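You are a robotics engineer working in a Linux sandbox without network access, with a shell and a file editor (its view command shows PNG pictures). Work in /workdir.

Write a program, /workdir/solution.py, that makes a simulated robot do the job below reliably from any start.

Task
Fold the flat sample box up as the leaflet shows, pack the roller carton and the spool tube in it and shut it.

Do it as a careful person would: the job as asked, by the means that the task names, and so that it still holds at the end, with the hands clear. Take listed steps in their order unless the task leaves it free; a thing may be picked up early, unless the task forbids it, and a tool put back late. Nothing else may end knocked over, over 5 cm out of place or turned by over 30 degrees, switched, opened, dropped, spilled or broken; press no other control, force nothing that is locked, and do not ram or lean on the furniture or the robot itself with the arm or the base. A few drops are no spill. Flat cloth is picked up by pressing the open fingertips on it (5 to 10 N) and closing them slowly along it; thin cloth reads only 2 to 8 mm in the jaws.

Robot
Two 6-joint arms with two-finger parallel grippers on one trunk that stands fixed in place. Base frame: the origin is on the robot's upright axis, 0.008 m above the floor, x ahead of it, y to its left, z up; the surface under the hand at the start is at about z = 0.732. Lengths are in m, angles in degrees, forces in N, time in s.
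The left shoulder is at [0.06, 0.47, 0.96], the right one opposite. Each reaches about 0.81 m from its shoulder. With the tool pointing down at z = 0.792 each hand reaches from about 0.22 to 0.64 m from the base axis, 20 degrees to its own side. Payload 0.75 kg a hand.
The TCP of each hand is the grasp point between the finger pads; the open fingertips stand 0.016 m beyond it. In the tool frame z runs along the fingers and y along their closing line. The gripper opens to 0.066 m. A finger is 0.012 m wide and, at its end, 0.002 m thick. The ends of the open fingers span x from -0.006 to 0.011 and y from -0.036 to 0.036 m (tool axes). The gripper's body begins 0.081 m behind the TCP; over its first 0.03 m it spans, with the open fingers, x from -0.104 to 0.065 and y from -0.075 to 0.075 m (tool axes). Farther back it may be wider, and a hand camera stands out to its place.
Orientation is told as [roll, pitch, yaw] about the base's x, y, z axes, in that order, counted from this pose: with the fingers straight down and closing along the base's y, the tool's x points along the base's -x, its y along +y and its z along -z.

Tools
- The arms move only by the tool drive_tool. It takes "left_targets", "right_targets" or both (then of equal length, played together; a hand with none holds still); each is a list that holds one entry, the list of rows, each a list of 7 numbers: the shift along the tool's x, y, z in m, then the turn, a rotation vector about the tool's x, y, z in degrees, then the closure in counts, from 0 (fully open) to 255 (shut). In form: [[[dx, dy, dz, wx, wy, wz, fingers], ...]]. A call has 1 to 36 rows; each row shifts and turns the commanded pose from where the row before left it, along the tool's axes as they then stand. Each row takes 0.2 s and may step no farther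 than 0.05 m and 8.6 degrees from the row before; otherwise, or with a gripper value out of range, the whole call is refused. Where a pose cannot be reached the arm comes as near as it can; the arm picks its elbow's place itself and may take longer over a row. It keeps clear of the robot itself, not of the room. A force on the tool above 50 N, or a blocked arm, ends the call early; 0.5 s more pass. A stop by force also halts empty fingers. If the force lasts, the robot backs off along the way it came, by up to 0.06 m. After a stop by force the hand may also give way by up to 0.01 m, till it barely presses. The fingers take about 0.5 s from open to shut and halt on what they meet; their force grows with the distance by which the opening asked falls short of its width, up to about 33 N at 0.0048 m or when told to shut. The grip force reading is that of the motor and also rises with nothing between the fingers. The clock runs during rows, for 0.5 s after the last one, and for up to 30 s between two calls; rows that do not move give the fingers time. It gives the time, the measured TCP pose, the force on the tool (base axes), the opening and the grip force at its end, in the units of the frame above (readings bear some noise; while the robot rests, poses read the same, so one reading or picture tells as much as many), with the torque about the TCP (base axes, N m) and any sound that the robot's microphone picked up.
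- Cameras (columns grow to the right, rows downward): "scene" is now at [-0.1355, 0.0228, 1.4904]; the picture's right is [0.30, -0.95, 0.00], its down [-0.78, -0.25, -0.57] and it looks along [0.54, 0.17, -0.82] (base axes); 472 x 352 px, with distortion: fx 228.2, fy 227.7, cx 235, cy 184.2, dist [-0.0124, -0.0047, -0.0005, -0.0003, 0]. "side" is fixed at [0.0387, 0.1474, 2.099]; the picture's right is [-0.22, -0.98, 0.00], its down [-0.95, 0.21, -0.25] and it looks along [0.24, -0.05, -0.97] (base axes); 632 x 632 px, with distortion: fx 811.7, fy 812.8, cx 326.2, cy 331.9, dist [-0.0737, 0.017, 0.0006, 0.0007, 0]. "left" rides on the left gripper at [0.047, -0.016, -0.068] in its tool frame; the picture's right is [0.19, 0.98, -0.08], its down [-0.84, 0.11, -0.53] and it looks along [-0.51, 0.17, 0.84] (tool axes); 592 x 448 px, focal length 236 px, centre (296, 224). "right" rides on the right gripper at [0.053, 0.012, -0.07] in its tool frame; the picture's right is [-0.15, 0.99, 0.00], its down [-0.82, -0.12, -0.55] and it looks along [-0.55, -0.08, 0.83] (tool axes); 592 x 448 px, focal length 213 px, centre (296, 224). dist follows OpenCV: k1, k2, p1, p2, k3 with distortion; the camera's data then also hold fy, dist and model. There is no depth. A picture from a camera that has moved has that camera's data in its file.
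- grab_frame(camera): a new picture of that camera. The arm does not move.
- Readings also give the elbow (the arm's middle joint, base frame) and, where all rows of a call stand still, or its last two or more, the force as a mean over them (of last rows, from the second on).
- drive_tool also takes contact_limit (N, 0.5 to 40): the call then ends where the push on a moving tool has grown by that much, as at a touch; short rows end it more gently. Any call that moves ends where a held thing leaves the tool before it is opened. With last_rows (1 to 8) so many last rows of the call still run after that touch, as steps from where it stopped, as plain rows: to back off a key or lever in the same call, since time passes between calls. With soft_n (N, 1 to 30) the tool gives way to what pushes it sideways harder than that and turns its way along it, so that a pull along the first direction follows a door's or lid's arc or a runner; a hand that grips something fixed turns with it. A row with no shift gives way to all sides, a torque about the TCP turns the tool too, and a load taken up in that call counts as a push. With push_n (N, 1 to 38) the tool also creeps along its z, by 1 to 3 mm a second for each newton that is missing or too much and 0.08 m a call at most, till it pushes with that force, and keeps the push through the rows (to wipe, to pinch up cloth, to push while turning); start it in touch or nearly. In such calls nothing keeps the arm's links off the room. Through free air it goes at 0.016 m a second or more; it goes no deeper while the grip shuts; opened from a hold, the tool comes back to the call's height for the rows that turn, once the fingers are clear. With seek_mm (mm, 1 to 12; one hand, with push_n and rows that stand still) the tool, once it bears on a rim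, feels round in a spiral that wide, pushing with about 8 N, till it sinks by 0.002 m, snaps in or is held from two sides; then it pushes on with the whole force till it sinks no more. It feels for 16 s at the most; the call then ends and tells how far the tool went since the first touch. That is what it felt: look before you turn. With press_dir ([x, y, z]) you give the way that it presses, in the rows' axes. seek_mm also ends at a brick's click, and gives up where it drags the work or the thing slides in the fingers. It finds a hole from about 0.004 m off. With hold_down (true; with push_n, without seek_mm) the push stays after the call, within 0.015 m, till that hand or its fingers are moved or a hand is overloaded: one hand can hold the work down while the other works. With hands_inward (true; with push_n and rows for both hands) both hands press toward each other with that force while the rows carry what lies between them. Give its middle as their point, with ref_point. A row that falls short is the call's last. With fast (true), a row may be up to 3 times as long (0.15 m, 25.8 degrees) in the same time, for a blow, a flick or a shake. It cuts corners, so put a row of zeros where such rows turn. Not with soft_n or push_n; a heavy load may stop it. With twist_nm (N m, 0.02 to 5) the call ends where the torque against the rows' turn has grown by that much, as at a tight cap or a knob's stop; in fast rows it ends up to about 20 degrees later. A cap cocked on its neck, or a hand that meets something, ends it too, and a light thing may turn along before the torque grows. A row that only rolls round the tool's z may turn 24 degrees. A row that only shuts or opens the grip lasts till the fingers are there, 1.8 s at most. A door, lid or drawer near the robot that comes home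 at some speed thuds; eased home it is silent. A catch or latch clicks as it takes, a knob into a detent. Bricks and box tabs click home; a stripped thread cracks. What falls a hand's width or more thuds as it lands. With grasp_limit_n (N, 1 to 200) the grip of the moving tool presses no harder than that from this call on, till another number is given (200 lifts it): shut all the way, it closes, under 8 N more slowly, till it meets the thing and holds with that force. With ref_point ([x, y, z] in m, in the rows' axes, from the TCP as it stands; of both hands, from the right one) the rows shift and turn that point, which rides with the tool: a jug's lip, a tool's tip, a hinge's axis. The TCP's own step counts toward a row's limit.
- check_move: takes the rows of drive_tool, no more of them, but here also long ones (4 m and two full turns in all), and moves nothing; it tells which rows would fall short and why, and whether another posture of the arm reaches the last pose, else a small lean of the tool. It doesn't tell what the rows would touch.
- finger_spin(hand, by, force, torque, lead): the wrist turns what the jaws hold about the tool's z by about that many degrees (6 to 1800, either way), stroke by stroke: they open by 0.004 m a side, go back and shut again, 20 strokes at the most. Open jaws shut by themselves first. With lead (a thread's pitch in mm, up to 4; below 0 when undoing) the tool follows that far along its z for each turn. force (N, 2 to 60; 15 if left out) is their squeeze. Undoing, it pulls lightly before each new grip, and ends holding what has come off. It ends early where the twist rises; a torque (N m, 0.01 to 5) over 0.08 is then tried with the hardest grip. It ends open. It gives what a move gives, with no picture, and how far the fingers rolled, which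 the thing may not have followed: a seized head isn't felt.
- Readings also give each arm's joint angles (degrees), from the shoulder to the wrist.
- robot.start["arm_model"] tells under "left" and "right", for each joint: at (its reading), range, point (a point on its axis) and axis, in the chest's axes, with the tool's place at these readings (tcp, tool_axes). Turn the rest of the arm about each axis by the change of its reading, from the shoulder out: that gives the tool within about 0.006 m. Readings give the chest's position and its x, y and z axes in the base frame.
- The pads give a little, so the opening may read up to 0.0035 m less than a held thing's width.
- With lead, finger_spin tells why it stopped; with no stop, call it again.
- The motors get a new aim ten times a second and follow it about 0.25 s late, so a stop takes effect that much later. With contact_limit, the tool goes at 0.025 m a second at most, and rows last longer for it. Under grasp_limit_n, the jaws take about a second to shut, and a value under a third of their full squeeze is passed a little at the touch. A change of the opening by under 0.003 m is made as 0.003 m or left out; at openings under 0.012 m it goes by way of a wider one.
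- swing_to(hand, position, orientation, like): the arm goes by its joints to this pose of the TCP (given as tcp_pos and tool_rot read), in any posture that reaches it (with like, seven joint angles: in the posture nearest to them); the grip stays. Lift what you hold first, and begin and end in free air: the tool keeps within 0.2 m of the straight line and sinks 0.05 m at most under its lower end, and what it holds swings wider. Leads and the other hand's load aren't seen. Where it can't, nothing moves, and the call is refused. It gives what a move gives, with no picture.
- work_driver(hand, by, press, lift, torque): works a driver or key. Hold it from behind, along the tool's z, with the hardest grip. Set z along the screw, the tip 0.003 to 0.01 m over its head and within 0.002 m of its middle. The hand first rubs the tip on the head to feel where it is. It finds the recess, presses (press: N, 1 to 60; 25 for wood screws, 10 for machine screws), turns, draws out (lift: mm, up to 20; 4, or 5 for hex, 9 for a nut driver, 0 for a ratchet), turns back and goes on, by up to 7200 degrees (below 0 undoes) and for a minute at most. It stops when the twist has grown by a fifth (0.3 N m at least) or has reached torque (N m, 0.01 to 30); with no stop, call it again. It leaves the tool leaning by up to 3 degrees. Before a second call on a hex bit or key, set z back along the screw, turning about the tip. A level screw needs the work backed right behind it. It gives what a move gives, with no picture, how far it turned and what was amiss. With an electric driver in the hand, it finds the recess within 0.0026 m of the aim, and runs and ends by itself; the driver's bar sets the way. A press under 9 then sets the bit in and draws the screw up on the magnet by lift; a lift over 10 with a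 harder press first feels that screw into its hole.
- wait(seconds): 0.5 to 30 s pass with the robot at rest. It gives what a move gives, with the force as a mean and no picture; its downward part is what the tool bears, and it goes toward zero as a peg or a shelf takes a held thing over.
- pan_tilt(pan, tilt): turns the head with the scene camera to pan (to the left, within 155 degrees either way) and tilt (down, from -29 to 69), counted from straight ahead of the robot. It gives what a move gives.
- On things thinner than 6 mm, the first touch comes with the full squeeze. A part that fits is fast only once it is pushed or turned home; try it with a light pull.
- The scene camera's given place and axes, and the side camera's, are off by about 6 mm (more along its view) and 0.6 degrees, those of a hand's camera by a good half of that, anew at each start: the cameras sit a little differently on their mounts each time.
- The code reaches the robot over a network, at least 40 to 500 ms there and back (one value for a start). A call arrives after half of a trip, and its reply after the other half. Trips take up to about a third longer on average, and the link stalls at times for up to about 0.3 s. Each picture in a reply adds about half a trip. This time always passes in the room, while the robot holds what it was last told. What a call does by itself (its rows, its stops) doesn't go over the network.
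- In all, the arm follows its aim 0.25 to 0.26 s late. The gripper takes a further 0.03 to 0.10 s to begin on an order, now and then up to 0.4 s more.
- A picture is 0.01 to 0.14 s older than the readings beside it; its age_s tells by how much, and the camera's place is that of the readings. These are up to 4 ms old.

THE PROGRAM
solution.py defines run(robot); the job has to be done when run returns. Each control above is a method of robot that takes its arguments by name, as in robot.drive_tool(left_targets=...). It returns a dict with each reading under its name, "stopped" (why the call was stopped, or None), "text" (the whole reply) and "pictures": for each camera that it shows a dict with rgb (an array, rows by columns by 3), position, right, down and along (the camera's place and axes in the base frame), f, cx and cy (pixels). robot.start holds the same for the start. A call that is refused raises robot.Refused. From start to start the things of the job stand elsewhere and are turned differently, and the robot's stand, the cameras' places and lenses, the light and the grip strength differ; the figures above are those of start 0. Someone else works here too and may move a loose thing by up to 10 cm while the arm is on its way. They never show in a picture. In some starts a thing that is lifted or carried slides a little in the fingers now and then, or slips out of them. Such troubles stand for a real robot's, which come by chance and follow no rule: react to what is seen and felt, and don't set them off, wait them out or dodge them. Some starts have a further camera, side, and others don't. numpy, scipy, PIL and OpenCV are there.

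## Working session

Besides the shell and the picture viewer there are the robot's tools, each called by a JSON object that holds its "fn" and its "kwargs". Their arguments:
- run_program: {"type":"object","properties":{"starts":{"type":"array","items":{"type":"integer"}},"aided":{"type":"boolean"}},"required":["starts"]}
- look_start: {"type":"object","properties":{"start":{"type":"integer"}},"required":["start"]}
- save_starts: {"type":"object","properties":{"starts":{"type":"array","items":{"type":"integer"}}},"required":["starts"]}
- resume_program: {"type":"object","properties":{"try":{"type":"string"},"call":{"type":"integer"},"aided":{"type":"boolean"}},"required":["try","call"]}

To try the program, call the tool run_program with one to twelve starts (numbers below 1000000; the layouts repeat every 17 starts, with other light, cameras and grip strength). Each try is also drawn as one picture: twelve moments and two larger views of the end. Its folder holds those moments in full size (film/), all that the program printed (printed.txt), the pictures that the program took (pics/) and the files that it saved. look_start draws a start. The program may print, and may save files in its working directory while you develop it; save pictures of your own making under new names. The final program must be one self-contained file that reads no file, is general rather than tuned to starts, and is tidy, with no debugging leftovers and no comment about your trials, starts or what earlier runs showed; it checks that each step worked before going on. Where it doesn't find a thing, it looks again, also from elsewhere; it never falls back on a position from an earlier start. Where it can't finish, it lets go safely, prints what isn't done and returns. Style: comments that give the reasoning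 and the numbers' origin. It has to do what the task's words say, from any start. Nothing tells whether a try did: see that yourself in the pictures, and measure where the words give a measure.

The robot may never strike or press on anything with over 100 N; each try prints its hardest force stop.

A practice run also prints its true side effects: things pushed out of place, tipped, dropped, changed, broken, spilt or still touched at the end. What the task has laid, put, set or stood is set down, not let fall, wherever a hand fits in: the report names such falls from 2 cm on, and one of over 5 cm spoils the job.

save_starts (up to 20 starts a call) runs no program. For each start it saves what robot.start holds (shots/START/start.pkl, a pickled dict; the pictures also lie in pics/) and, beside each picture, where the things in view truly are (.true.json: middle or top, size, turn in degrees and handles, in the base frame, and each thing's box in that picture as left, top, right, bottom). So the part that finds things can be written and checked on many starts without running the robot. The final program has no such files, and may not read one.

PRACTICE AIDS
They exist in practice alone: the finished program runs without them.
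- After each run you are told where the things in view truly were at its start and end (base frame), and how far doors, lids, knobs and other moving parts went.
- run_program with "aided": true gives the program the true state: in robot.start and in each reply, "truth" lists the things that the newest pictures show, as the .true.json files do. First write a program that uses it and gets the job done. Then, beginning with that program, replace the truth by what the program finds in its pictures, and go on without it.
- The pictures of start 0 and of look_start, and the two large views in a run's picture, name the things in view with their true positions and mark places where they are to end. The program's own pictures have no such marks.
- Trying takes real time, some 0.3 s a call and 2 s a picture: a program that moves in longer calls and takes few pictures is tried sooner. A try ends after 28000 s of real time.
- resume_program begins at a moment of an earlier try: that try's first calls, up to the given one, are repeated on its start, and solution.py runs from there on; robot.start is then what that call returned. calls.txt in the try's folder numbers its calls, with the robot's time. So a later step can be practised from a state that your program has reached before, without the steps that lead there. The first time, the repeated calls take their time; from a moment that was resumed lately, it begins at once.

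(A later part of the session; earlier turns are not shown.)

```bash
cd /workdir && cat dry.py && cat mk.sh && wc -l src/*.py
```

```text
"""dry.py start... : kinematic dry run; things are found in the start's own scene picture, creases go as expected"""
import sys,glob,pickle,time,traceback
src=''.join(open(f).read() for f in sorted(glob.glob('/workdir/src/*.py')))
open('/workdir/v/dry_src.py','w').write(src); exec(compile(src,'/workdir/v/dry_src.py','exec'))
from util import truth
V='-v' in sys.argv
class Fake:
    class Refused(Exception): pass
    def __init__(s,i):
        s.start=pickle.load(open('/workdir/shots/%d/start.pkl'%i,'rb')); s.r={k:v for k,v in s.start.items() if k not in('pictures','truth')}; s.r['stopped']=None; s.r['heard']='click'; s.n=0; s.t=0; s.width=CARD
    def reply(s): s.n+=1; s.t+=.8; return dict(s.r)
    def swing_to(s,hand,position,orientation,like): s.r[hand+'_tcp_pos']=position; s.r[hand+'_tool_rot']=orientation; return s.reply()
    def wait(s,seconds): s.t+=seconds; return s.reply()
    def pan_tilt(s,**k): return s.reply()
    def drive_tool(s,**k):
        assert len({len(k[h+'_targets'][0]) for h in HANDS if h+'_targets' in k})==1
        for h in HANDS:
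            if h+'_targets' not in k: continue
            p=np.array(s.r[h+'_tcp_pos']); R=Rotation.from_euler('xyz',s.r[h+'_tool_rot'],degrees=True).as_matrix()@DOWN
            for row in k[h+'_targets'][0]:
                if np.linalg.norm(row[:3])>.05 or np.linalg.norm(row[3:6])>8.6: raise s.Refused('row %.3f %.1f'%(np.linalg.norm(row[:3]),np.linalg.norm(row[3:6])))
                p=p+R@row[:3]; R=R@rot(np.array(row[3:6])*DEG)
            s.t+=.2*len(k[h+'_targets'][0])
            s.r[h+'_tcp_pos']=p.tolist(); s.r[h+'_tool_rot']=Rotation.from_matrix(R@DOWN).as_euler('xyz',degrees=True).tolist()
            s.r[h+'_gripper_width']=max(OPEN*(1-row[6]/255),.05 if getattr(s,'lev',0) and row[6]<250 else s.width)
        return s.reply()
class Dry(Job):
    pics=0
    def choose_station(s):
        import os
        Job.choose_station(s)
        if 'ST' in os.environ: s.aside=eval(os.environ['ST'])
    def slide(s,hand,place):
        if V: print('  ',s.k,'slide',hand,(place/[MM,MM,DEG]).round())
        s.slides+=' %d'%s.k; Job.slide(s,hand,place)
    slides=''
    def view(s,c): s.pics+=1
    def look(s,*c): s.pics+=len(c)
    def try_fit(s,v): return True
    def match_silhouettes(s,*a): pass
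    def find_item(s,n,v): return True
    def calibrate(s,hand,ways):
        s.take_turn(hand)
        for way in ways:
            middle,axes=s.est.box_pose(); s.go_and_view(hand,middle+axes[:,1]*(.04 if hand=='left' else -.07),*way); s.pics+=1
    def lever(s,*a):
        s.robot.lev=True
        try: return Job.lever(s,*a)
        finally: s.robot.lev=False
    def carry(s,name,*a):
        s.robot.width=ITEMS[name][1]
        try: Job.carry(s,name,*a)
        finally: s.robot.width=CARD
    def survey(s):
        pic=Picture('scene',s.robot.start['pictures']['scene']); s.est.attach(pic); view=View(pic,s.est.robot_solids('scene'),2)
        assert s.find_box(view,range(-180,180,6)) and Job.try_fit(s,[view])
        view=View(pic,s.est.robot_solids('scene'),2)
        foot,_=view.find_outline(view.pic.light/0.4,functools.partial(rim,LEAFLET,10),s.bench(),range(-90,91,6))
        s.obstacles['leaflet']=solid(placed(np.r_[LEAFLET,LEAFLET[:2]+[.19,0,0]],foot,s.bench()))
        s.bench_edges=bench_outline(view,placed(EDGE_POINT,s.place(),0),placed(card_outline(s.est,view.pic,.025)[1],s.place(),s.bench()),s.bench())
        for n in ITEMS: t=s.T[n]; s.put_item(n,np.array([*t['centre'][:2],t['yaw']*DEG]))
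        for h in HANDS: s.swing(h,PARKED[h])
        s.calibrate('left',[(0.32,15,0),(0.24,30,-60),(0.22,15,30)])
    def choose(s,what,options,path_of,touched=(),partner=(),dislike=None,limit=2.5):
        t0=time.process_time(); options=list(options)
        try: o=Job.choose(s,what,options,path_of,touched,partner,dislike,limit); bad=''
        except Stuck: o=Job.choose(s,what,options,path_of,touched,partner,dislike,1e12); bad='NO ROOM'
        m={}
        for p,f in path_of(*o):
            for n,v in s.margins(o[0],p,f,touched,partner): m[n]=min(m.get(n,99),v)
        if bad or min(m.values())<(0 if not V else 5) or V and not what.startswith(('move the','look from')):
            print('  ',s.k,bad,what,*(x if isinstance(x,(str,tuple,dict,type(None))) else '%g'%round(float(x),3) for x in o),'|',*('%s=%.0f'%nv for nv in m.items() if nv[1]<(15 if V else 5)),'%.0fs'%(time.process_time()-t0),flush=True)
        return o
for i in [int(a) for a in sys.argv[1:] if a.isdigit()]:
    t0=time.process_time(); job=Dry(Fake(i)); job.T=truth(i); print('START',i)
    for job.k,(name,step) in enumerate(job.steps()):
        try: step()
        except (Stuck,Fake.Refused) as e: print('  ',job.k,'STUCK',e,'>'.join(f.name for f in traceback.extract_tb(sys.exc_info()[2])[1:])); job.let_go()
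        except Exception: print(traceback.format_exc()[-800:]); break
    job.let_go(); print('   calls',job.robot.n,'pics',job.pics,'t %.0f cpu %.0f'%(job.robot.t,time.process_time()-t0),'station',round(job.aside,3),job.slides,flush=True)
#!/bin/bash
cd /workdir; cat src/*.py dev/dbg.py dev/$1.py > solution.py; python3 -m py_compile solution.py
   249 src/a_geom.py
   364 src/b_vision.py
   170 src/c_motion.py
   171 src/d_plan.py
   368 src/e_look.py
   541 src/f_fold.py
   303 src/g_pack.py
  2166 total
```

```bash
cd /workdir && cat src/f_fold.py
```

```text
# ---------------------------------------------------------------- folding

SIDES = ((1, "+"), (-1, "-"))
FLIPS = (1, -1)          # the two ways round in which a hand can take the same hold
KEEPS = 0.58             # the share of a bend that a crease keeps, when it is held for some seconds
# How far ahead the box lies: the far side is in reach only when the box is near, and the hand
# clears the robot's deck at the near side only when the box is far.
NEAR, MIDWAY, FAR = 0.32, 0.355, 0.385
OVERBEND = 130           # a crease goes no farther than 135 degrees


def press(newtons):
    return (0, 0, -newtons)


def carried(pose, here, there):
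    """The pose of a hand that goes with the box from one place to another."""
    turn = rz(there[2] - here[2])
    return Pose([*there[:2], 0] + turn @ (pose.tip - [*here[:2], 0]), turn @ pose.axes, pose.opening, turn @ pose.push)


class Folder(Surveyor):
    """The leaflet's steps. Each goes by the crease angles as last seen, so it can be tried again."""

    def __init__(self, robot):
        super().__init__(robot)
        self.aside, self.slips = 0.0, 0

    def require(self, **least):
        for crease, degrees in least.items():
            if self.est.angle(crease) < degrees:
                raise Stuck(f"the {crease} stays at {self.est.angle(crease):.0f} degrees")

    def rolled(self):
        return self.est.angle("top") + self.est.angle("inner")

    def shape(self, place=None, **degrees):
        """The panels' frames as they are, but for these creases and, if given, the box's place."""
        angles = {**self.est.angles(), **{c: a * DEG for c, a in degrees.items()}}
        x, y, yaw = self.place() if place is None else place
        return folded(angles, np.array([x, y, self.bench() + CARD / 2]), rz(yaw))

    def raised_sides(self):
        """Those that are steep enough for a finger to get under them."""
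        return [side for side in ("side+", "side-") if self.est.angle(side) > 27]

    def station(self, x):
        """Where the box is worked on: between the shoulders, this far ahead."""
        return np.array([x, self.aside, 0])

    def choose_station(self):
        """Square before the robot, or as little aside as keeps the blank 20 mm off the leaflet."""
        def room(aside):
            return min(from_solid(self.obstacles["leaflet"], placed(EDGE_POINT, (FAR, aside, 0), self.bench())).min(), 0.02)
        self.aside = max(np.arange(-8, 9) * 0.005, key=lambda aside: room(aside) - abs(aside) / 4)

    def pinch(self, hand, pose):
        self.move(0.05, rest=4, grasp_limit_n=HARD, **{hand: [pose, pose.but(opening=SHUT)]})
        if not 0.8 * MM < self.est.opening[hand] < CARD + 3 * MM:
            raise Stuck("the fingers have missed the card")

    def slide(self, hand, place):
        """Takes the box, which this hand has by a side, to (x, y, yaw). That side is lifted a
        little, as the soft arm would trail far behind if it pressed the card on the bench."""
        here, pose = self.place(), self.aim(hand).but()
        if not np.allclose(place, here):
            way = [carried(pose, here, at).but(2 * MM * EZ) for at in np.linspace(here, place, 5)]
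            self.move(0.06, rest=1, **{hand: way + [carried(pose, here, place)]})
            self.est.x[self.est.at["place"]] = place
            self.est.loosen_box()

    def tipped(self, pose, y, degrees, place=None):
        """The pose of a hand that goes with the box as that tips about a line across it at y (mm)."""
        R, t = self.shape(place)["bottom"]
        turn, pivot = rot(degrees * DEG * R[:, 0]), t + y * MM * R[:, 1]
        return Pose(pivot + turn @ (pose.tip - pivot), turn @ pose.axes, pose.opening)

    def bring(self, place, slack=1.0):
        """Fetches the box to (x, y, yaw) by a side, as nearly as there is room for."""
        for wider in (1, 2, 3):
            if (abs(wrap(place - self.place())) < max(slack, wider) * np.array([0.008, 0.011, 3 * DEG])).all():
                return
            for hand in HANDS:
                if self.aim(hand).push.any():
                    self.withdraw(hand, 0.07)
            angles = {side: self.est.angle(side) for side in self.raised_sides()}
            try:
                hand, _, goal = self.take_side(angles, HANDS, place)
            except Cramped:
                return
            self.slide(hand, goal)
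            self.withdraw(hand, opening=0.04)
            for side, angle in angles.items():
                self.est.expect(side, angle, 3)
            self.inspect(hand)

    def best_place(self, x, options, path_of, touched, dislike=None, holding=(), trouble=0.0):
        """Where, near the station x, a step has the most room. The box may stay where it is if
        that adds less risk than the trouble of moving it."""
        here, least = self.place(), 1e9

        def ease(place, start=self.station(x)):
            nonlocal least
            self.est.x[self.est.at["place"]] = place
            card = card_points(self.est.frames())
            gaps = [from_solid(planes, card).min() for planes in self.obstacles.values()]
            gaps.append(0.035 - self.off_bench(card[CARD_PANEL == 0]).max())
            cost = 3 * np.linalg.norm((place - start) * [1, 1, 0.25]) + np.exp(-np.array(gaps) / (6 * MM)).sum()
            cost += self.safest(options, path_of, touched, [carried(p, here, place) for p in holding], dislike,
                                least + trouble + 0.01 - cost)[1]
            least = min(least, cost)
            return -cost
        place, best = climb(ease, self.station(x), [0.012, 0.012, 4 * DEG], 1)
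        return here if ease(here, here) > best - trouble else place

    def arrange(self, what, x, options, path_of, touched, dislike=None):
        """Chooses a way of doing a step, after moving the box if that is worth it."""
        options = list(options)
        if self.raised_sides() and self.safest(options, path_of, touched, (), dislike, 0.5)[0] is None:
            self.bring(self.best_place(x, options, path_of, touched, dislike, trouble=0.4))
        return self.choose(what, options, path_of, touched, (), dislike)

    def bear_down(self, hand, pose, newtons):
        self.move(0.05, **{hand: [pose.but(5 * MM * EZ)] + [pose.but(push=press(k * newtons)) for k in (0, 0.3, 0.6, 1)]})

    def lever(self, x, sides):
        """One stroke at a side that lies too flat for a finger to get under it. One finger pins
        the bottom 12 mm from the crease, the other squeezes the side's cut edge, and the hand
        tilts inward, so no net force shoves the light blank."""
        def span(side):
            return (12 + 48 * math.cos(self.est.angle(side) * DEG)) * MM

        def pose(side, flip, along, lean, tilt, width, height=0, inset=12):
            _, at, out, _ = PANELS[side]
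            hinge = np.cross(out, EZ)
            axes = rot(tilt * DEG * hinge) @ rot(lean * DEG * out) @ aimed(-EZ, flip * out)
            height += 1.5 + 5 * abs(math.sin(lean * DEG))
            return on_panel(self.est.frames()["bottom"], at / MM - inset * out + along * hinge + height * EZ, axes, width, -flip)

        def path(_, top, side, *hold):
            return [(pose(side, *hold, tilt, OPEN if tilt < 0 else span(side) - 2 * MM),
                     self.shape(**{side: self.est.angle(side) + max(tilt, 0)})) for tilt in (-3, top / 2, top)]

        def dislike(hand, top, side, flip, along, lean):
            return ((40 - top) / 20 + abs(along) / 500 + abs(lean) / (40 if self.est.angle(side) < 8 else 200)
                    + 0.2 * (hand != self.busy))
        # Tilted by over 40 degrees, the sharp fingertip would dig into the card.
        hand, top, *hold = self.arrange(
            "lever up a side", x, itertools.product(HANDS, (40, 32), sides, FLIPS, (-50, -25, 0, 25, 50), (0, -10, 10, -20, 20)),
            path, ("bottom", *sides), dislike)
        angle, width = self.est.angle(hold[0]), span(hold[0])
        self.take_turn(hand)
        self.travel(hand, pose(*hold, -3.5, OPEN, 18 + 48 * math.sin(angle * DEG), 14))
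        self.look(hand)
        # The pinning finger slides while the jaws close, so it presses hard only after that.
        self.bear_down(hand, pose(*hold, -3.5, OPEN, 0, 14), 10)
        self.move(0.05, rest=2, **{hand: pose(*hold, -3.5, width + MM, 0, 13).but(push=press(10))})
        self.move(0.05, rest=3, **{hand: [pose(*hold, -2, width + MM, 0, 13).but(push=press(n)) for n in (25, 40)]})
        # The arm gives more in some postures than in others; the pin needs a true 30 N.
        pin = np.clip(40 + (30 - self.force[hand][2]) / 0.7, 35, 65)

        def stroke(tilt, share=1):
            return pose(*hold, tilt, width - (1.5 + 0.1 * tilt) * MM).but(opening=width - 16 * MM, push=press(share * pin))
        grip = (12, 15, 10, 18)[self.slips % 4]
        self.move(0.05, grasp_limit_n=grip, **{hand: [stroke(tilt) for tilt in [-2] * 7 + list(range(0, 21, 4))]})
        # From here on the press adds to the squeeze, and would pull the pin along.
        self.move(0.05, rest=12, grasp_limit_n=grip - 4,
                  **{hand: [stroke(tilt, 1.3 - tilt / 60) for tilt in range(24, top + 1, 4)]})
        # If the jaws have closed as far as they were told, they have slipped off the flat side.
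        reached = angle + (14 if angle < 15 and self.est.opening[hand] < width - 13 * MM else top - 5)
        self.move(0.05, **{hand: stroke(20, 0.25)})
        self.move(0.05, grasp_limit_n=HARD,
                  **{hand: [pose(*hold, 15, opening, height) for opening, height in ((width - 4 * MM, 3), (OPEN, 6))]})
        self.withdraw(hand)
        self.est.expect(hold[0], max(KEEPS * reached, angle), 8)
        self.inspect(hand, 0)
        self.slips += self.est.angle(hold[0]) < angle + 5

    def take_side(self, sides, hands, goal, bend=90, partners=(), places=(-40, -20, 0, 20, 40), height=16, tip=(0, 0), **later):
        """Squeezes a half-raised side upright between the fingers, in a way that leaves room to
        bend it on, to slide the box to the goal, and to tip it or to set later crease angles there. Gives
        the hand, its pose for any angle of the side, and how far it can take the box."""
        def pose(side, flip, along, lean, angle, opening=SHUT, place=None):
            _, at, out, _ = PANELS[side]
            return on_panel(self.shape(place, **{side: angle})[side], at / MM + height * out + along * EY,
                            rz(lean * DEG) @ aimed(-out, flip * EZ), opening)

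        def astride(side, *hold):
            outward = 0.024 * math.cos(self.est.angle(side) * DEG)
            return pose(side, *hold, 90, 0.024 + 1.8 * outward).but(
                self.est.box_pose()[1] @ PANELS[side][2] * outward - 0.6 * outward * EZ)

        def path(_, share, side, *hold):
            there = here + share * miss
            stops = [(here, 90), (here, bend), ((here + there) / 2, 90), (there, 90)]
            return ([(astride(side, *hold), self.shape())]
                    + [(pose(side, *hold, angle, CARD, at), self.shape(at, **{side: angle})) for at, angle in stops]
                    + [(self.tipped(pose(side, *hold, 90, CARD, there), *tip, there), self.shape(there, **{side: 90}, **later))])

        def dislike(hand, share, side, flip, along, lean):
            return 1.5 * (1 - share) + abs(along) / 300 + abs(lean) / 300 + 0.2 * (hand != self.busy)
        here, miss = self.place(), wrap(goal - self.place())
        hand, share, *hold = self.choose(
            "take a side", itertools.product(hands, (1, 0.6, 0.3), sides, FLIPS, places, (0, -10, 10, -20, 20, -30, 30, -45, 45)),
            path, ("bottom", *sides), partners, dislike)
        self.take_turn(hand)
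        self.travel(hand, astride(*hold).but((71 - height) * MM * EZ))
        self.look(hand)
        self.move(0.05, **{hand: astride(*hold)})
        self.move(0.025, rest=3, **{hand: pose(*hold, 90)})
        self.est.expect(hold[0], 88, 6)
        if not 0.8 * MM < self.est.opening[hand] < 10 * MM:
            raise Stuck("the fingers have missed a side")
        return hand, functools.partial(pose, *hold), here + share * miss

    def raise_side(self, to_do):
        """Levers up a side, whichever has more room, until it can be pinched and overbent. The
        first is done where the blank lies; from then on it is a handle to move the blank by."""
        for _ in range(8):
            low = [side for side in ("side+", "side-") if self.est.angle(side) < 62]
            if len(low) < to_do:
                return
            side = max(low, key=self.est.angle)
            x, next_x = (NEAR, FAR) if side == "side+" else (FAR, NEAR)
            if side not in self.raised_sides():
                self.lever(x, [s for s in low if s == side or self.est.angle(side) < 8])
                continue
            hand, pose, goal = self.take_side([side], HANDS, self.station(next_x if len(low) > 1 else MIDWAY), OVERBEND)
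            self.move(0.05, **{hand: [pose(110), pose(OVERBEND)]})
            self.call("wait", seconds=7)
            self.move(0.05, **{hand: [pose(110), pose(90)]})
            self.slide(hand, goal)
            self.est.expect(side, KEEPS * OVERBEND, 8)
            self.withdraw(hand, opening=0.045)
            self.inspect(hand)
        raise Stuck("a side does not stay up")

    def holding_down(self, hand, places, work):
        """How to stand both open fingertips on the flat card, at one of these places along its
        middle, clear of the other hand's work. Gives a function for that pose."""
        def pose(y, yaw, lean):
            return on_panel(self.est.frames()["bottom"], (0, y, 1.5 + 5 * abs(math.sin(lean * DEG))),
                            rz(yaw * DEG) @ ry(lean * DEG) @ DOWN, 0.04)
        flat = [n for n in NAMES if all(frames[n][0][2, 2] > 0.98 for _, frames in work)]
        work = [work[0], work[len(work) // 2], work[-1]]
        _, *hold = self.choose(
            "hold the box down", itertools.product([hand], places, range(0, 360, 15), (0, -15, 15, -25, 25, -35, 35)),
            lambda _, *hold: [(pose(*hold), frames) for _, frames in work], flat, [p for p, _ in work],
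            lambda _, y, yaw, lean: abs(lean) / 300 + places.index(y) / 10)
        return functools.partial(pose, *hold)

    def bend(self, hand, panel, grips, degrees, stands, x, places, newtons):
        """Pinches a free panel by its faces and turns it about its crease. Each grip is a point
        of the flat blank (mm) and the heading in which the fingers come to it. To gain room,
        the hand may also move a crease below: a stand gives its first and last angle."""
        def shape(stand, share):
            spans = {**stand, panel: (None, degrees)}
            return self.shape(**{c: b + (1 - share) * ((a or self.est.angle(c)) - b) for c, (a, b) in spans.items()})

        def pose(flip, grip, frames, opening=SHUT):
            """A light pull along the lid keeps that straight."""
< truncated lines 264-301 >
...ld, self.shape(**{c: a + k * (b - a) for c, (a, b) in eased.items()}))
                                  for k in np.linspace(0.2, 1, 5)]})
        self.withdraw(hand, opening=0.024)
        self.inspect(hand, 0.6 * PANELS[panel][1][1] / MM)
        self.require(**{panel: KEEPS * degrees - 18})

    def fold_ears(self, end):
        hand, way, places = ("left", 1, (-190, -220)) if end == "front" else ("right", -1, (150, 140))
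        self.bring(self.station(MIDWAY), 3)
        for s, tag in SIDES:
            grips = [(s * 116, way * 105, (s > 0) * 180 + s * way * slant) for slant in (-10, 0, 15, 30)]
            stands = [{}, {"side" + tag: (85, 85)}, {"side" + tag: (95, 88)}]
            if self.est.angle(end + " ear" + tag) < KEEPS * OVERBEND - 18:
                self.bend(hand, end + " ear" + tag, grips, OVERBEND, stands, MIDWAY, places, 12)
        self.withdraw(other(hand))

    def raise_front(self):
        """The right hand tips the blank by its far side, so that one finger of the left hand gets
        under the inner wall's edge. That finger walks the whole front up, close to the held side."""
        edge, tip = PANELS["inner"][3][:, 1].max() / MM - 2, (-160, 6)

        def shape(wall, roll, tilt):
            return self.shape(front=wall, top=0.6 * roll, inner=0.4 * roll)

        def pose(flip, x, heading, wall, roll, tilt):
            R, t = folded({"front": wall * DEG, "top": 0.6 * roll * DEG, "inner": 0.4 * roll * DEG})["inner"]
            # Until the panel is steeper than the finger, its edge rides on the finger's face.
            # The tip stays 6 mm over the bench, on which it would jam.
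            slope = max(wall + roll, 90 - tilt) * DEG
            rim = R @ [x, edge, -1.5] + t / MM
            point = rim - min(27, (rim[2] - 4.5) / math.sin(slope)) * rx(slope) @ EY
            axes = rz(heading * DEG) @ rx(-tilt * DEG) @ aimed(-EZ, flip * EY)
            # Of the roll's two creases, the one that gives first stays the softer one. That must be
            # the lower one, so the finger pushes near it and drags the wall straight.
            push = R @ ([0, np.interp(roll, (25, 50), (0, 7)), 11] if wall > 90 else [0, min(wall / 15 - 3, 0), min(wall / 8, 3)])
            frame = self.est.frames()["bottom"]
            return on_panel(frame, point, axes, 0.056 if wall < 15 else 0.036, flip).but(push=frame[0] @ push)

        def stages():
            wall, roll = max(self.est.angle("front"), 9), max(self.rolled(), 8)
            later = [(20, 12, 45), (35, 15, 45), (50, 15, 45), (65, 15, 40), (80, 15, 35), (90, 20, 30),
                     (92, 35, 30), (92, 50, 28), (92, 70, 25)]
            return [(wall, roll, 45)] + [(w, max(r, roll), tilt) for w, r, tilt in later if w > wall]

        def work(_, *grip):
            return [(pose(*grip, *s), shape(*s)) for s in stages()[:1] + stages()[::-3][::-1]]

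        def dislike(_, flip, x, heading):
            return (60 - x) / 50 + abs(heading) / 100
        options = list(itertools.product(["left"], FLIPS, (60, 45, 30), (0, -20, 20)))
        touched = ("bottom", "front", "top", "inner", "front ear+", "front ear-")
        _, hold, _ = self.take_side(["side+"], ["right"], self.best_place(FAR, options, work, touched, dislike), 90,
                                    [pose(1, 60, 0, *stages()[-1])], (-40, -20), tip=tip)
        self.slide("right", self.best_place(FAR, options, work, touched, dislike, [self.aim("right")], 0.4))
        _, *grip = self.choose("raise the front wall", options, work, touched, [self.aim("right")], dislike)
        outward = self.est.box_pose()[1][:, 1]
        self.travel("left", pose(*grip, *stages()[0]).but(0.035 * outward + 0.02 * EZ))
        self.look(*HANDS)
        first, *path = [pose(*grip, *s) for s in stages()]
        self.move(0.04, left=first.but(0.035 * outward), right=self.tipped(hold(90), tip[0], tip[1] * (self.est.angle("front") < 9)))
        self.move(0.03, left=first.but())
        self.move(0.03, left=first, right=[hold(92), hold(92).but(push=press(25))])
        for crease, angle in (("front", 50), ("top", 20), ("inner", 6)):
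            self.est.expect(crease, angle, 8)
        self.move(0.05, rest=10, left=path, right=[hold(92).but(push=press(25) - [0.5, 0.5, 0] * p.push) for p in path])
        self.move(0.06, left=[p.but() for p in path[::-1][:7]], right=hold(90).but(push=press(10)))
        self.withdraw("left")
        self.withdraw("right", 0.06, 0.04)
        self.est.expect("side+", KEEPS * OVERBEND, 3)
        self.take_turn("left")
        self.inspect("left", 40)
        self.require(front=30)

    def raise_back(self):
        """The left hand tips the box forward, so that the right one can take the flap by its
        faces. A push would fold the lid's crease, the weaker one. So the flap is pulled up and
        over, and bent back a little: both keep the lid straight."""
        def shape(back, lid, flap):
            return self.shape(back=back, lid=lid, flap=flap)

        def pose(flip, slant, y, back, lid, flap, pull=0):
            frames = shape(back, lid, flap)
            return on_panel(frames["flap"], (1.2 * slant, y, 0), aimed(rz(slant * DEG) @ EY, flip * EZ),
                            SHUT).but(push=-pull * frames["lid"][0][:, 1])

        def astride(*grip):
            """Where the flap is once the box is tipped. The lid then sags by 3 degrees."""
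            back, lid, flap = map(self.est.angle, ("back", "lid", "flap"))
            return self.tipped(pose(*grip, -280, back + tip[1] / 6, lid, flap), *tip).but(opening=0.06)
        # The flap has to be 0.1 m high for the hand's rail to clear the bench.
        tip = (74, min(self.est.angle("back") * 0.6 + self.est.angle("lid") * 0.45 - 18, 0))
        rise = [(21, 8, -10, 3), (30, 10, -13, 8), (45, 10, -14, 9), (60, 10, -14, 9), (75, 10, -14, 8), (92, 10, -14, 8)]
        fall = [(80, 8, 0, 2), (68, 5, 0, 0), (56, 3, 0, 0)]

        def work(_, *grip):
            return [(p, shape(*rise[0][:3])) for p in (astride(*grip).back(0.045), astride(*grip))] + [
                (pose(*grip, -280, *s), shape(*s[:3])) for s in rise]

        def dislike(_, flip, slant):
            return abs(slant) / 200
        options, touched = list(itertools.product(["right"], FLIPS, (0, -10, -20, -30, -40))), ("lid", "flap")
        _, hold, goal = self.take_side(["side-"], ["left"], self.best_place(FAR, options, work, touched, dislike, trouble=0.4),
                                       places=(0, 20), tip=tip)
        self.slide("left", goal)
        _, *grip = self.choose("raise the back", options, work, touched, (), dislike)
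        down = self.holding_down("left", (-10, 10), work("right", *grip))
        self.travel("right", astride(*grip).back(0.045))
        self.look(*HANDS)
        self.move(0.04, rest=2, left=[self.tipped(hold(90), tip[0], k * tip[1]) for k in (0.5, 1)])
        self.move(0.04, right=astride(*grip))
        self.pinch("right", astride(*grip).but(opening=0.02))
        self.withdraw("left", 0.07, 0.03)
        self.travel("left", down().back(0.1))
        rise = [s for s in rise if s[0] > self.est.angle("back")] or rise[-1:]
        self.move(0.06, left=down().back(0.035))
        self.move(0.04, left=down().but(5 * MM * EZ), right=pose(*grip, -280, *rise[0][:3]))
        self.bear_down("left", down(), 36)
        for crease, angle in (("back", 46), ("lid", 6), ("flap", 0)):
            self.est.expect(crease, angle, 8)
        path = [pose(*grip, -280, *s) for s in rise]
        self.move(0.05, right=path, left=[down().but(push=press(36) - [0.5, 0.5, 0] * p.push) for p in path])
        for _, tag in SIDES:
            self.est.expect("back ear" + tag, 85, 4)
        self.call("wait", seconds=20)
        self.move(0.06, right=[pose(*grip, -280, *s) for s in fall], left=down().but(push=press(30)))
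        self.withdraw("right", opening=0.03)
        self.take_turn("right")
        self.inspect("right", -100)
        self.require(back=25)

    def bend_wing(self, s, degrees, stands):
        grips = [(s * 106, y, 90 + s * slant) for slant in (25, 35, 45, 60) for y in (-228, -205)]
        self.bend("right", "wing+" if s > 0 else "wing-", grips, degrees, stands, FAR, (10, 25), 28)

    def fold_wings(self):
        """Wings and flap are bent only a little past square: their spring holds the lid shut."""
        for s, tag in SIDES:
            if self.est.angle("wing" + tag) < KEEPS * 103 - 18:
                self.bend_wing(s, 103, [{}, {"back": (None, 55)}])
        if self.est.angle("flap") < KEEPS * 103 - 18:
            self.bend("right", "flap", [(1.1 * slant, -280, 90 + slant) for slant in (0, -20, -30, -40, -50)], 103,
                      [{"back": (None, a), "lid": (None, -4)} for a in (44, 39, 34, 29, 24)], FAR, (10, 25), 28)
        self.withdraw("left", 0.08)
        self.bring(np.array([FAR, 0, -5 * DEG]), 2.5)

    def on_inner_wall(self, wall, roll, axes, opening, finger, x=0):
        """One fingertip on the outside of the inner wall, 8 mm short of its tab's edge, with the
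        front wall at one angle and the two creases above it at another, taken together."""
        R, t = folded({"front": wall * DEG, "top": roll * DEG / 2, "inner": roll * DEG / 2})["inner"]
        point = R @ [x, 170, -1.5] + t / MM
        push = R[:, 2] * (1.5 + roll / 20) if roll <= 90 else (0, (roll - 90) / 25, -8)
        frame = self.est.frames()["bottom"]
        return on_panel(frame, point, axes, opening, finger).but(push=frame[0] @ push)

    def roll_front(self):
        """While a side leans outward, its ear sticks up and jams the inner wall. So the right
        hand holds the far side upright, and the left one's spare finger pushes the near side in."""
        hand, x = "left", -47

        def pose(flip, wall, roll, heading, dip, lean, opening):
            """One finger on the inner wall; the other lies toward this heading, and dips."""
            closing = rz(heading * DEG) @ ry(dip * DEG) @ EX
            along = rot(lean * DEG * closing) @ rz(heading * DEG) @ ry(dip * DEG) @ -EZ
            if opening is None:
                opening = (86 + x) / math.cos(dip * DEG) * MM
            return self.on_inner_wall(wall, roll, aimed(along, flip * closing), opening, -flip, x)

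        def stages():
            """Up to where the inner wall lies level, 10 mm over the ears; there the side is pushed
            in. Then down, and round till the spare finger stands outside the front wall."""
            wall, roll = self.est.angle("front"), min(self.rolled(), 120)
            later = [((wall + 88) / 2, (roll + 60) / 2, 180, 25, 20, OPEN), (88, 60, 180, 25, 15, OPEN),
                     (88, 72, 180, 25, 10, OPEN), (88, 86, 180, 29, 10, OPEN), (88, 86, 180, 29, 10, None),
                     (88, 103, 180, 20, 5, None), (88, 120, 180, 10, 0, None), (88, 135, 180, 3, 0, None),
                     (88, 135, 180, 0, 0, OPEN), (88, 135, 150, -4, 0, OPEN), (88, 135, 120, -8, 0, OPEN),
                     (88, 135, 90, -12, 0, OPEN), (90, 135, 90, -12, 0, 0.047), (90, 150, 90, -12, 0, 0.039)]
            return [(wall - 12, roll - 8, 180, 25, 20, OPEN)] + [(w + r - max(r, roll), max(r, roll), *rest) for w, r, *rest in later]

        def work(_, flip):
            return [(pose(flip, *s), self.shape(front=s[0], top=s[1] / 2, inner=s[1] / 2)) for s in stages()[::2]]
        options = list(itertools.product([hand], FLIPS))
        touched = ("bottom", "front", "top", "inner", "front ear+", "front ear-", "side-")
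        _, hold, _ = self.take_side(["side+"], ["right"], self.best_place(FAR, options, work, touched), 90,
                                    [pose(1, *stages()[-1])], (-40, -20))
        self.slide("right", self.best_place(FAR, options, work, touched, holding=[self.aim("right")]))
        self.move(0.05, right=hold(89).but(push=press(14)))
        self.est.expect("front", self.est.angle("front") - 4, 6)      # the far ear has come down on it
        _, flip = self.choose("roll the front wall", options, work, touched, [self.aim("right")])
        self.travel(hand, pose(flip, *stages()[0]).but(0.02 * EZ))
        self.look("right", hand)
        path = [pose(flip, *s) for s in stages()]
        for crease, angle in (("front", 50), ("top", 55), ("inner", max(self.est.angle("inner"), 22))):
            self.est.expect(crease, angle, 8)
        self.move(0.04, rest=2, left=path[:5])
        # Too high, the spare finger would pass over the side; too low, the ears would stay caught.
        level = [p.but(np.clip(-self.lag(hand)[2], -0.008, 0.005) * EZ, push=p.push) for p in path[4:6]]
        self.move(0.04, rest=7, left=level[:1] * 2 + level[1:])
        self.move(0.04, rest=2, left=path[6:])
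        if self.lag(hand)[2] > 0.014:
            raise Stuck("an ear is in the way of the inner wall")
        self.est.expect("inner", 50, 8)
        # The hand leans, so that the squeeze lifts the inner wall's tabs over the bottom to their
        # slots. Each squeeze softens the crease that resists this.
        home = pose(flip, 90, 180, 90, -12, 0, 0.017)
        self.sounds.clear()
        for _ in range(4):
            self.move(0.02, rest=12, grasp_limit_n=HARD, left=home.but(0.012 * EZ, SHUT))
            self.move(0.02, right=hold(91).but(push=press(14)))
            for grip, newtons in ((12, 15), (12, 30), (12, 45), (8, 45), (5, 30)):
                self.move(0.02, rest=3, grasp_limit_n=grip, left=home.but(0.005 * EZ, SHUT, press(newtons)))
            if "click" in "".join(self.sounds):
                self.set_locked()
                break
            self.move(0.02, rest=4, grasp_limit_n=HARD, left=[home.but(0.008 * EZ, 0.03), pose(flip, 90, 158, 90, -12, 0, 0.033)])
        self.withdraw(hand, 0.07, 0.03)
        self.withdraw("right", 0.06, 0.03)
        self.take_turn(hand)
        self.inspect(hand, 30)
        self.require(front=80)

    def set_locked(self):
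        self.locked = ("front", "top", "inner", "side+", "side-", "front ear+", "front ear-")
        for crease in self.locked:
            self.est.expect(crease, 89.5, 2)

    def lock_front(self):
        """Rolls the wall over, and then presses its top so that the tabs are fully home."""
        if self.est.angle("front") < 80:
            self.bring(self.station(MIDWAY), 4)
            self.roll_front()

        def pose(_, flip, lean):
            return on_panel(self.est.frames()["bottom"], (0, 70.8, 50), rx(lean * DEG) @ aimed(-EZ, flip * EX), 0.05)
        self.take_turn("left")
        way = self.choose("press the front wall", itertools.product(["left"], FLIPS, (0, -10)),
                          lambda *way: [(pose(*way), self.shape())], NAMES, dislike=lambda _, flip, lean: -lean / 50)
        self.travel("left", pose(*way).but(0.03 * EZ))
        self.look("left")
        self.move(0.03, rest=10, left=[pose(*way).but(push=press(newtons)) for newtons in (0, 15, 35)])
        self.withdraw("left")
        self.set_locked()
```

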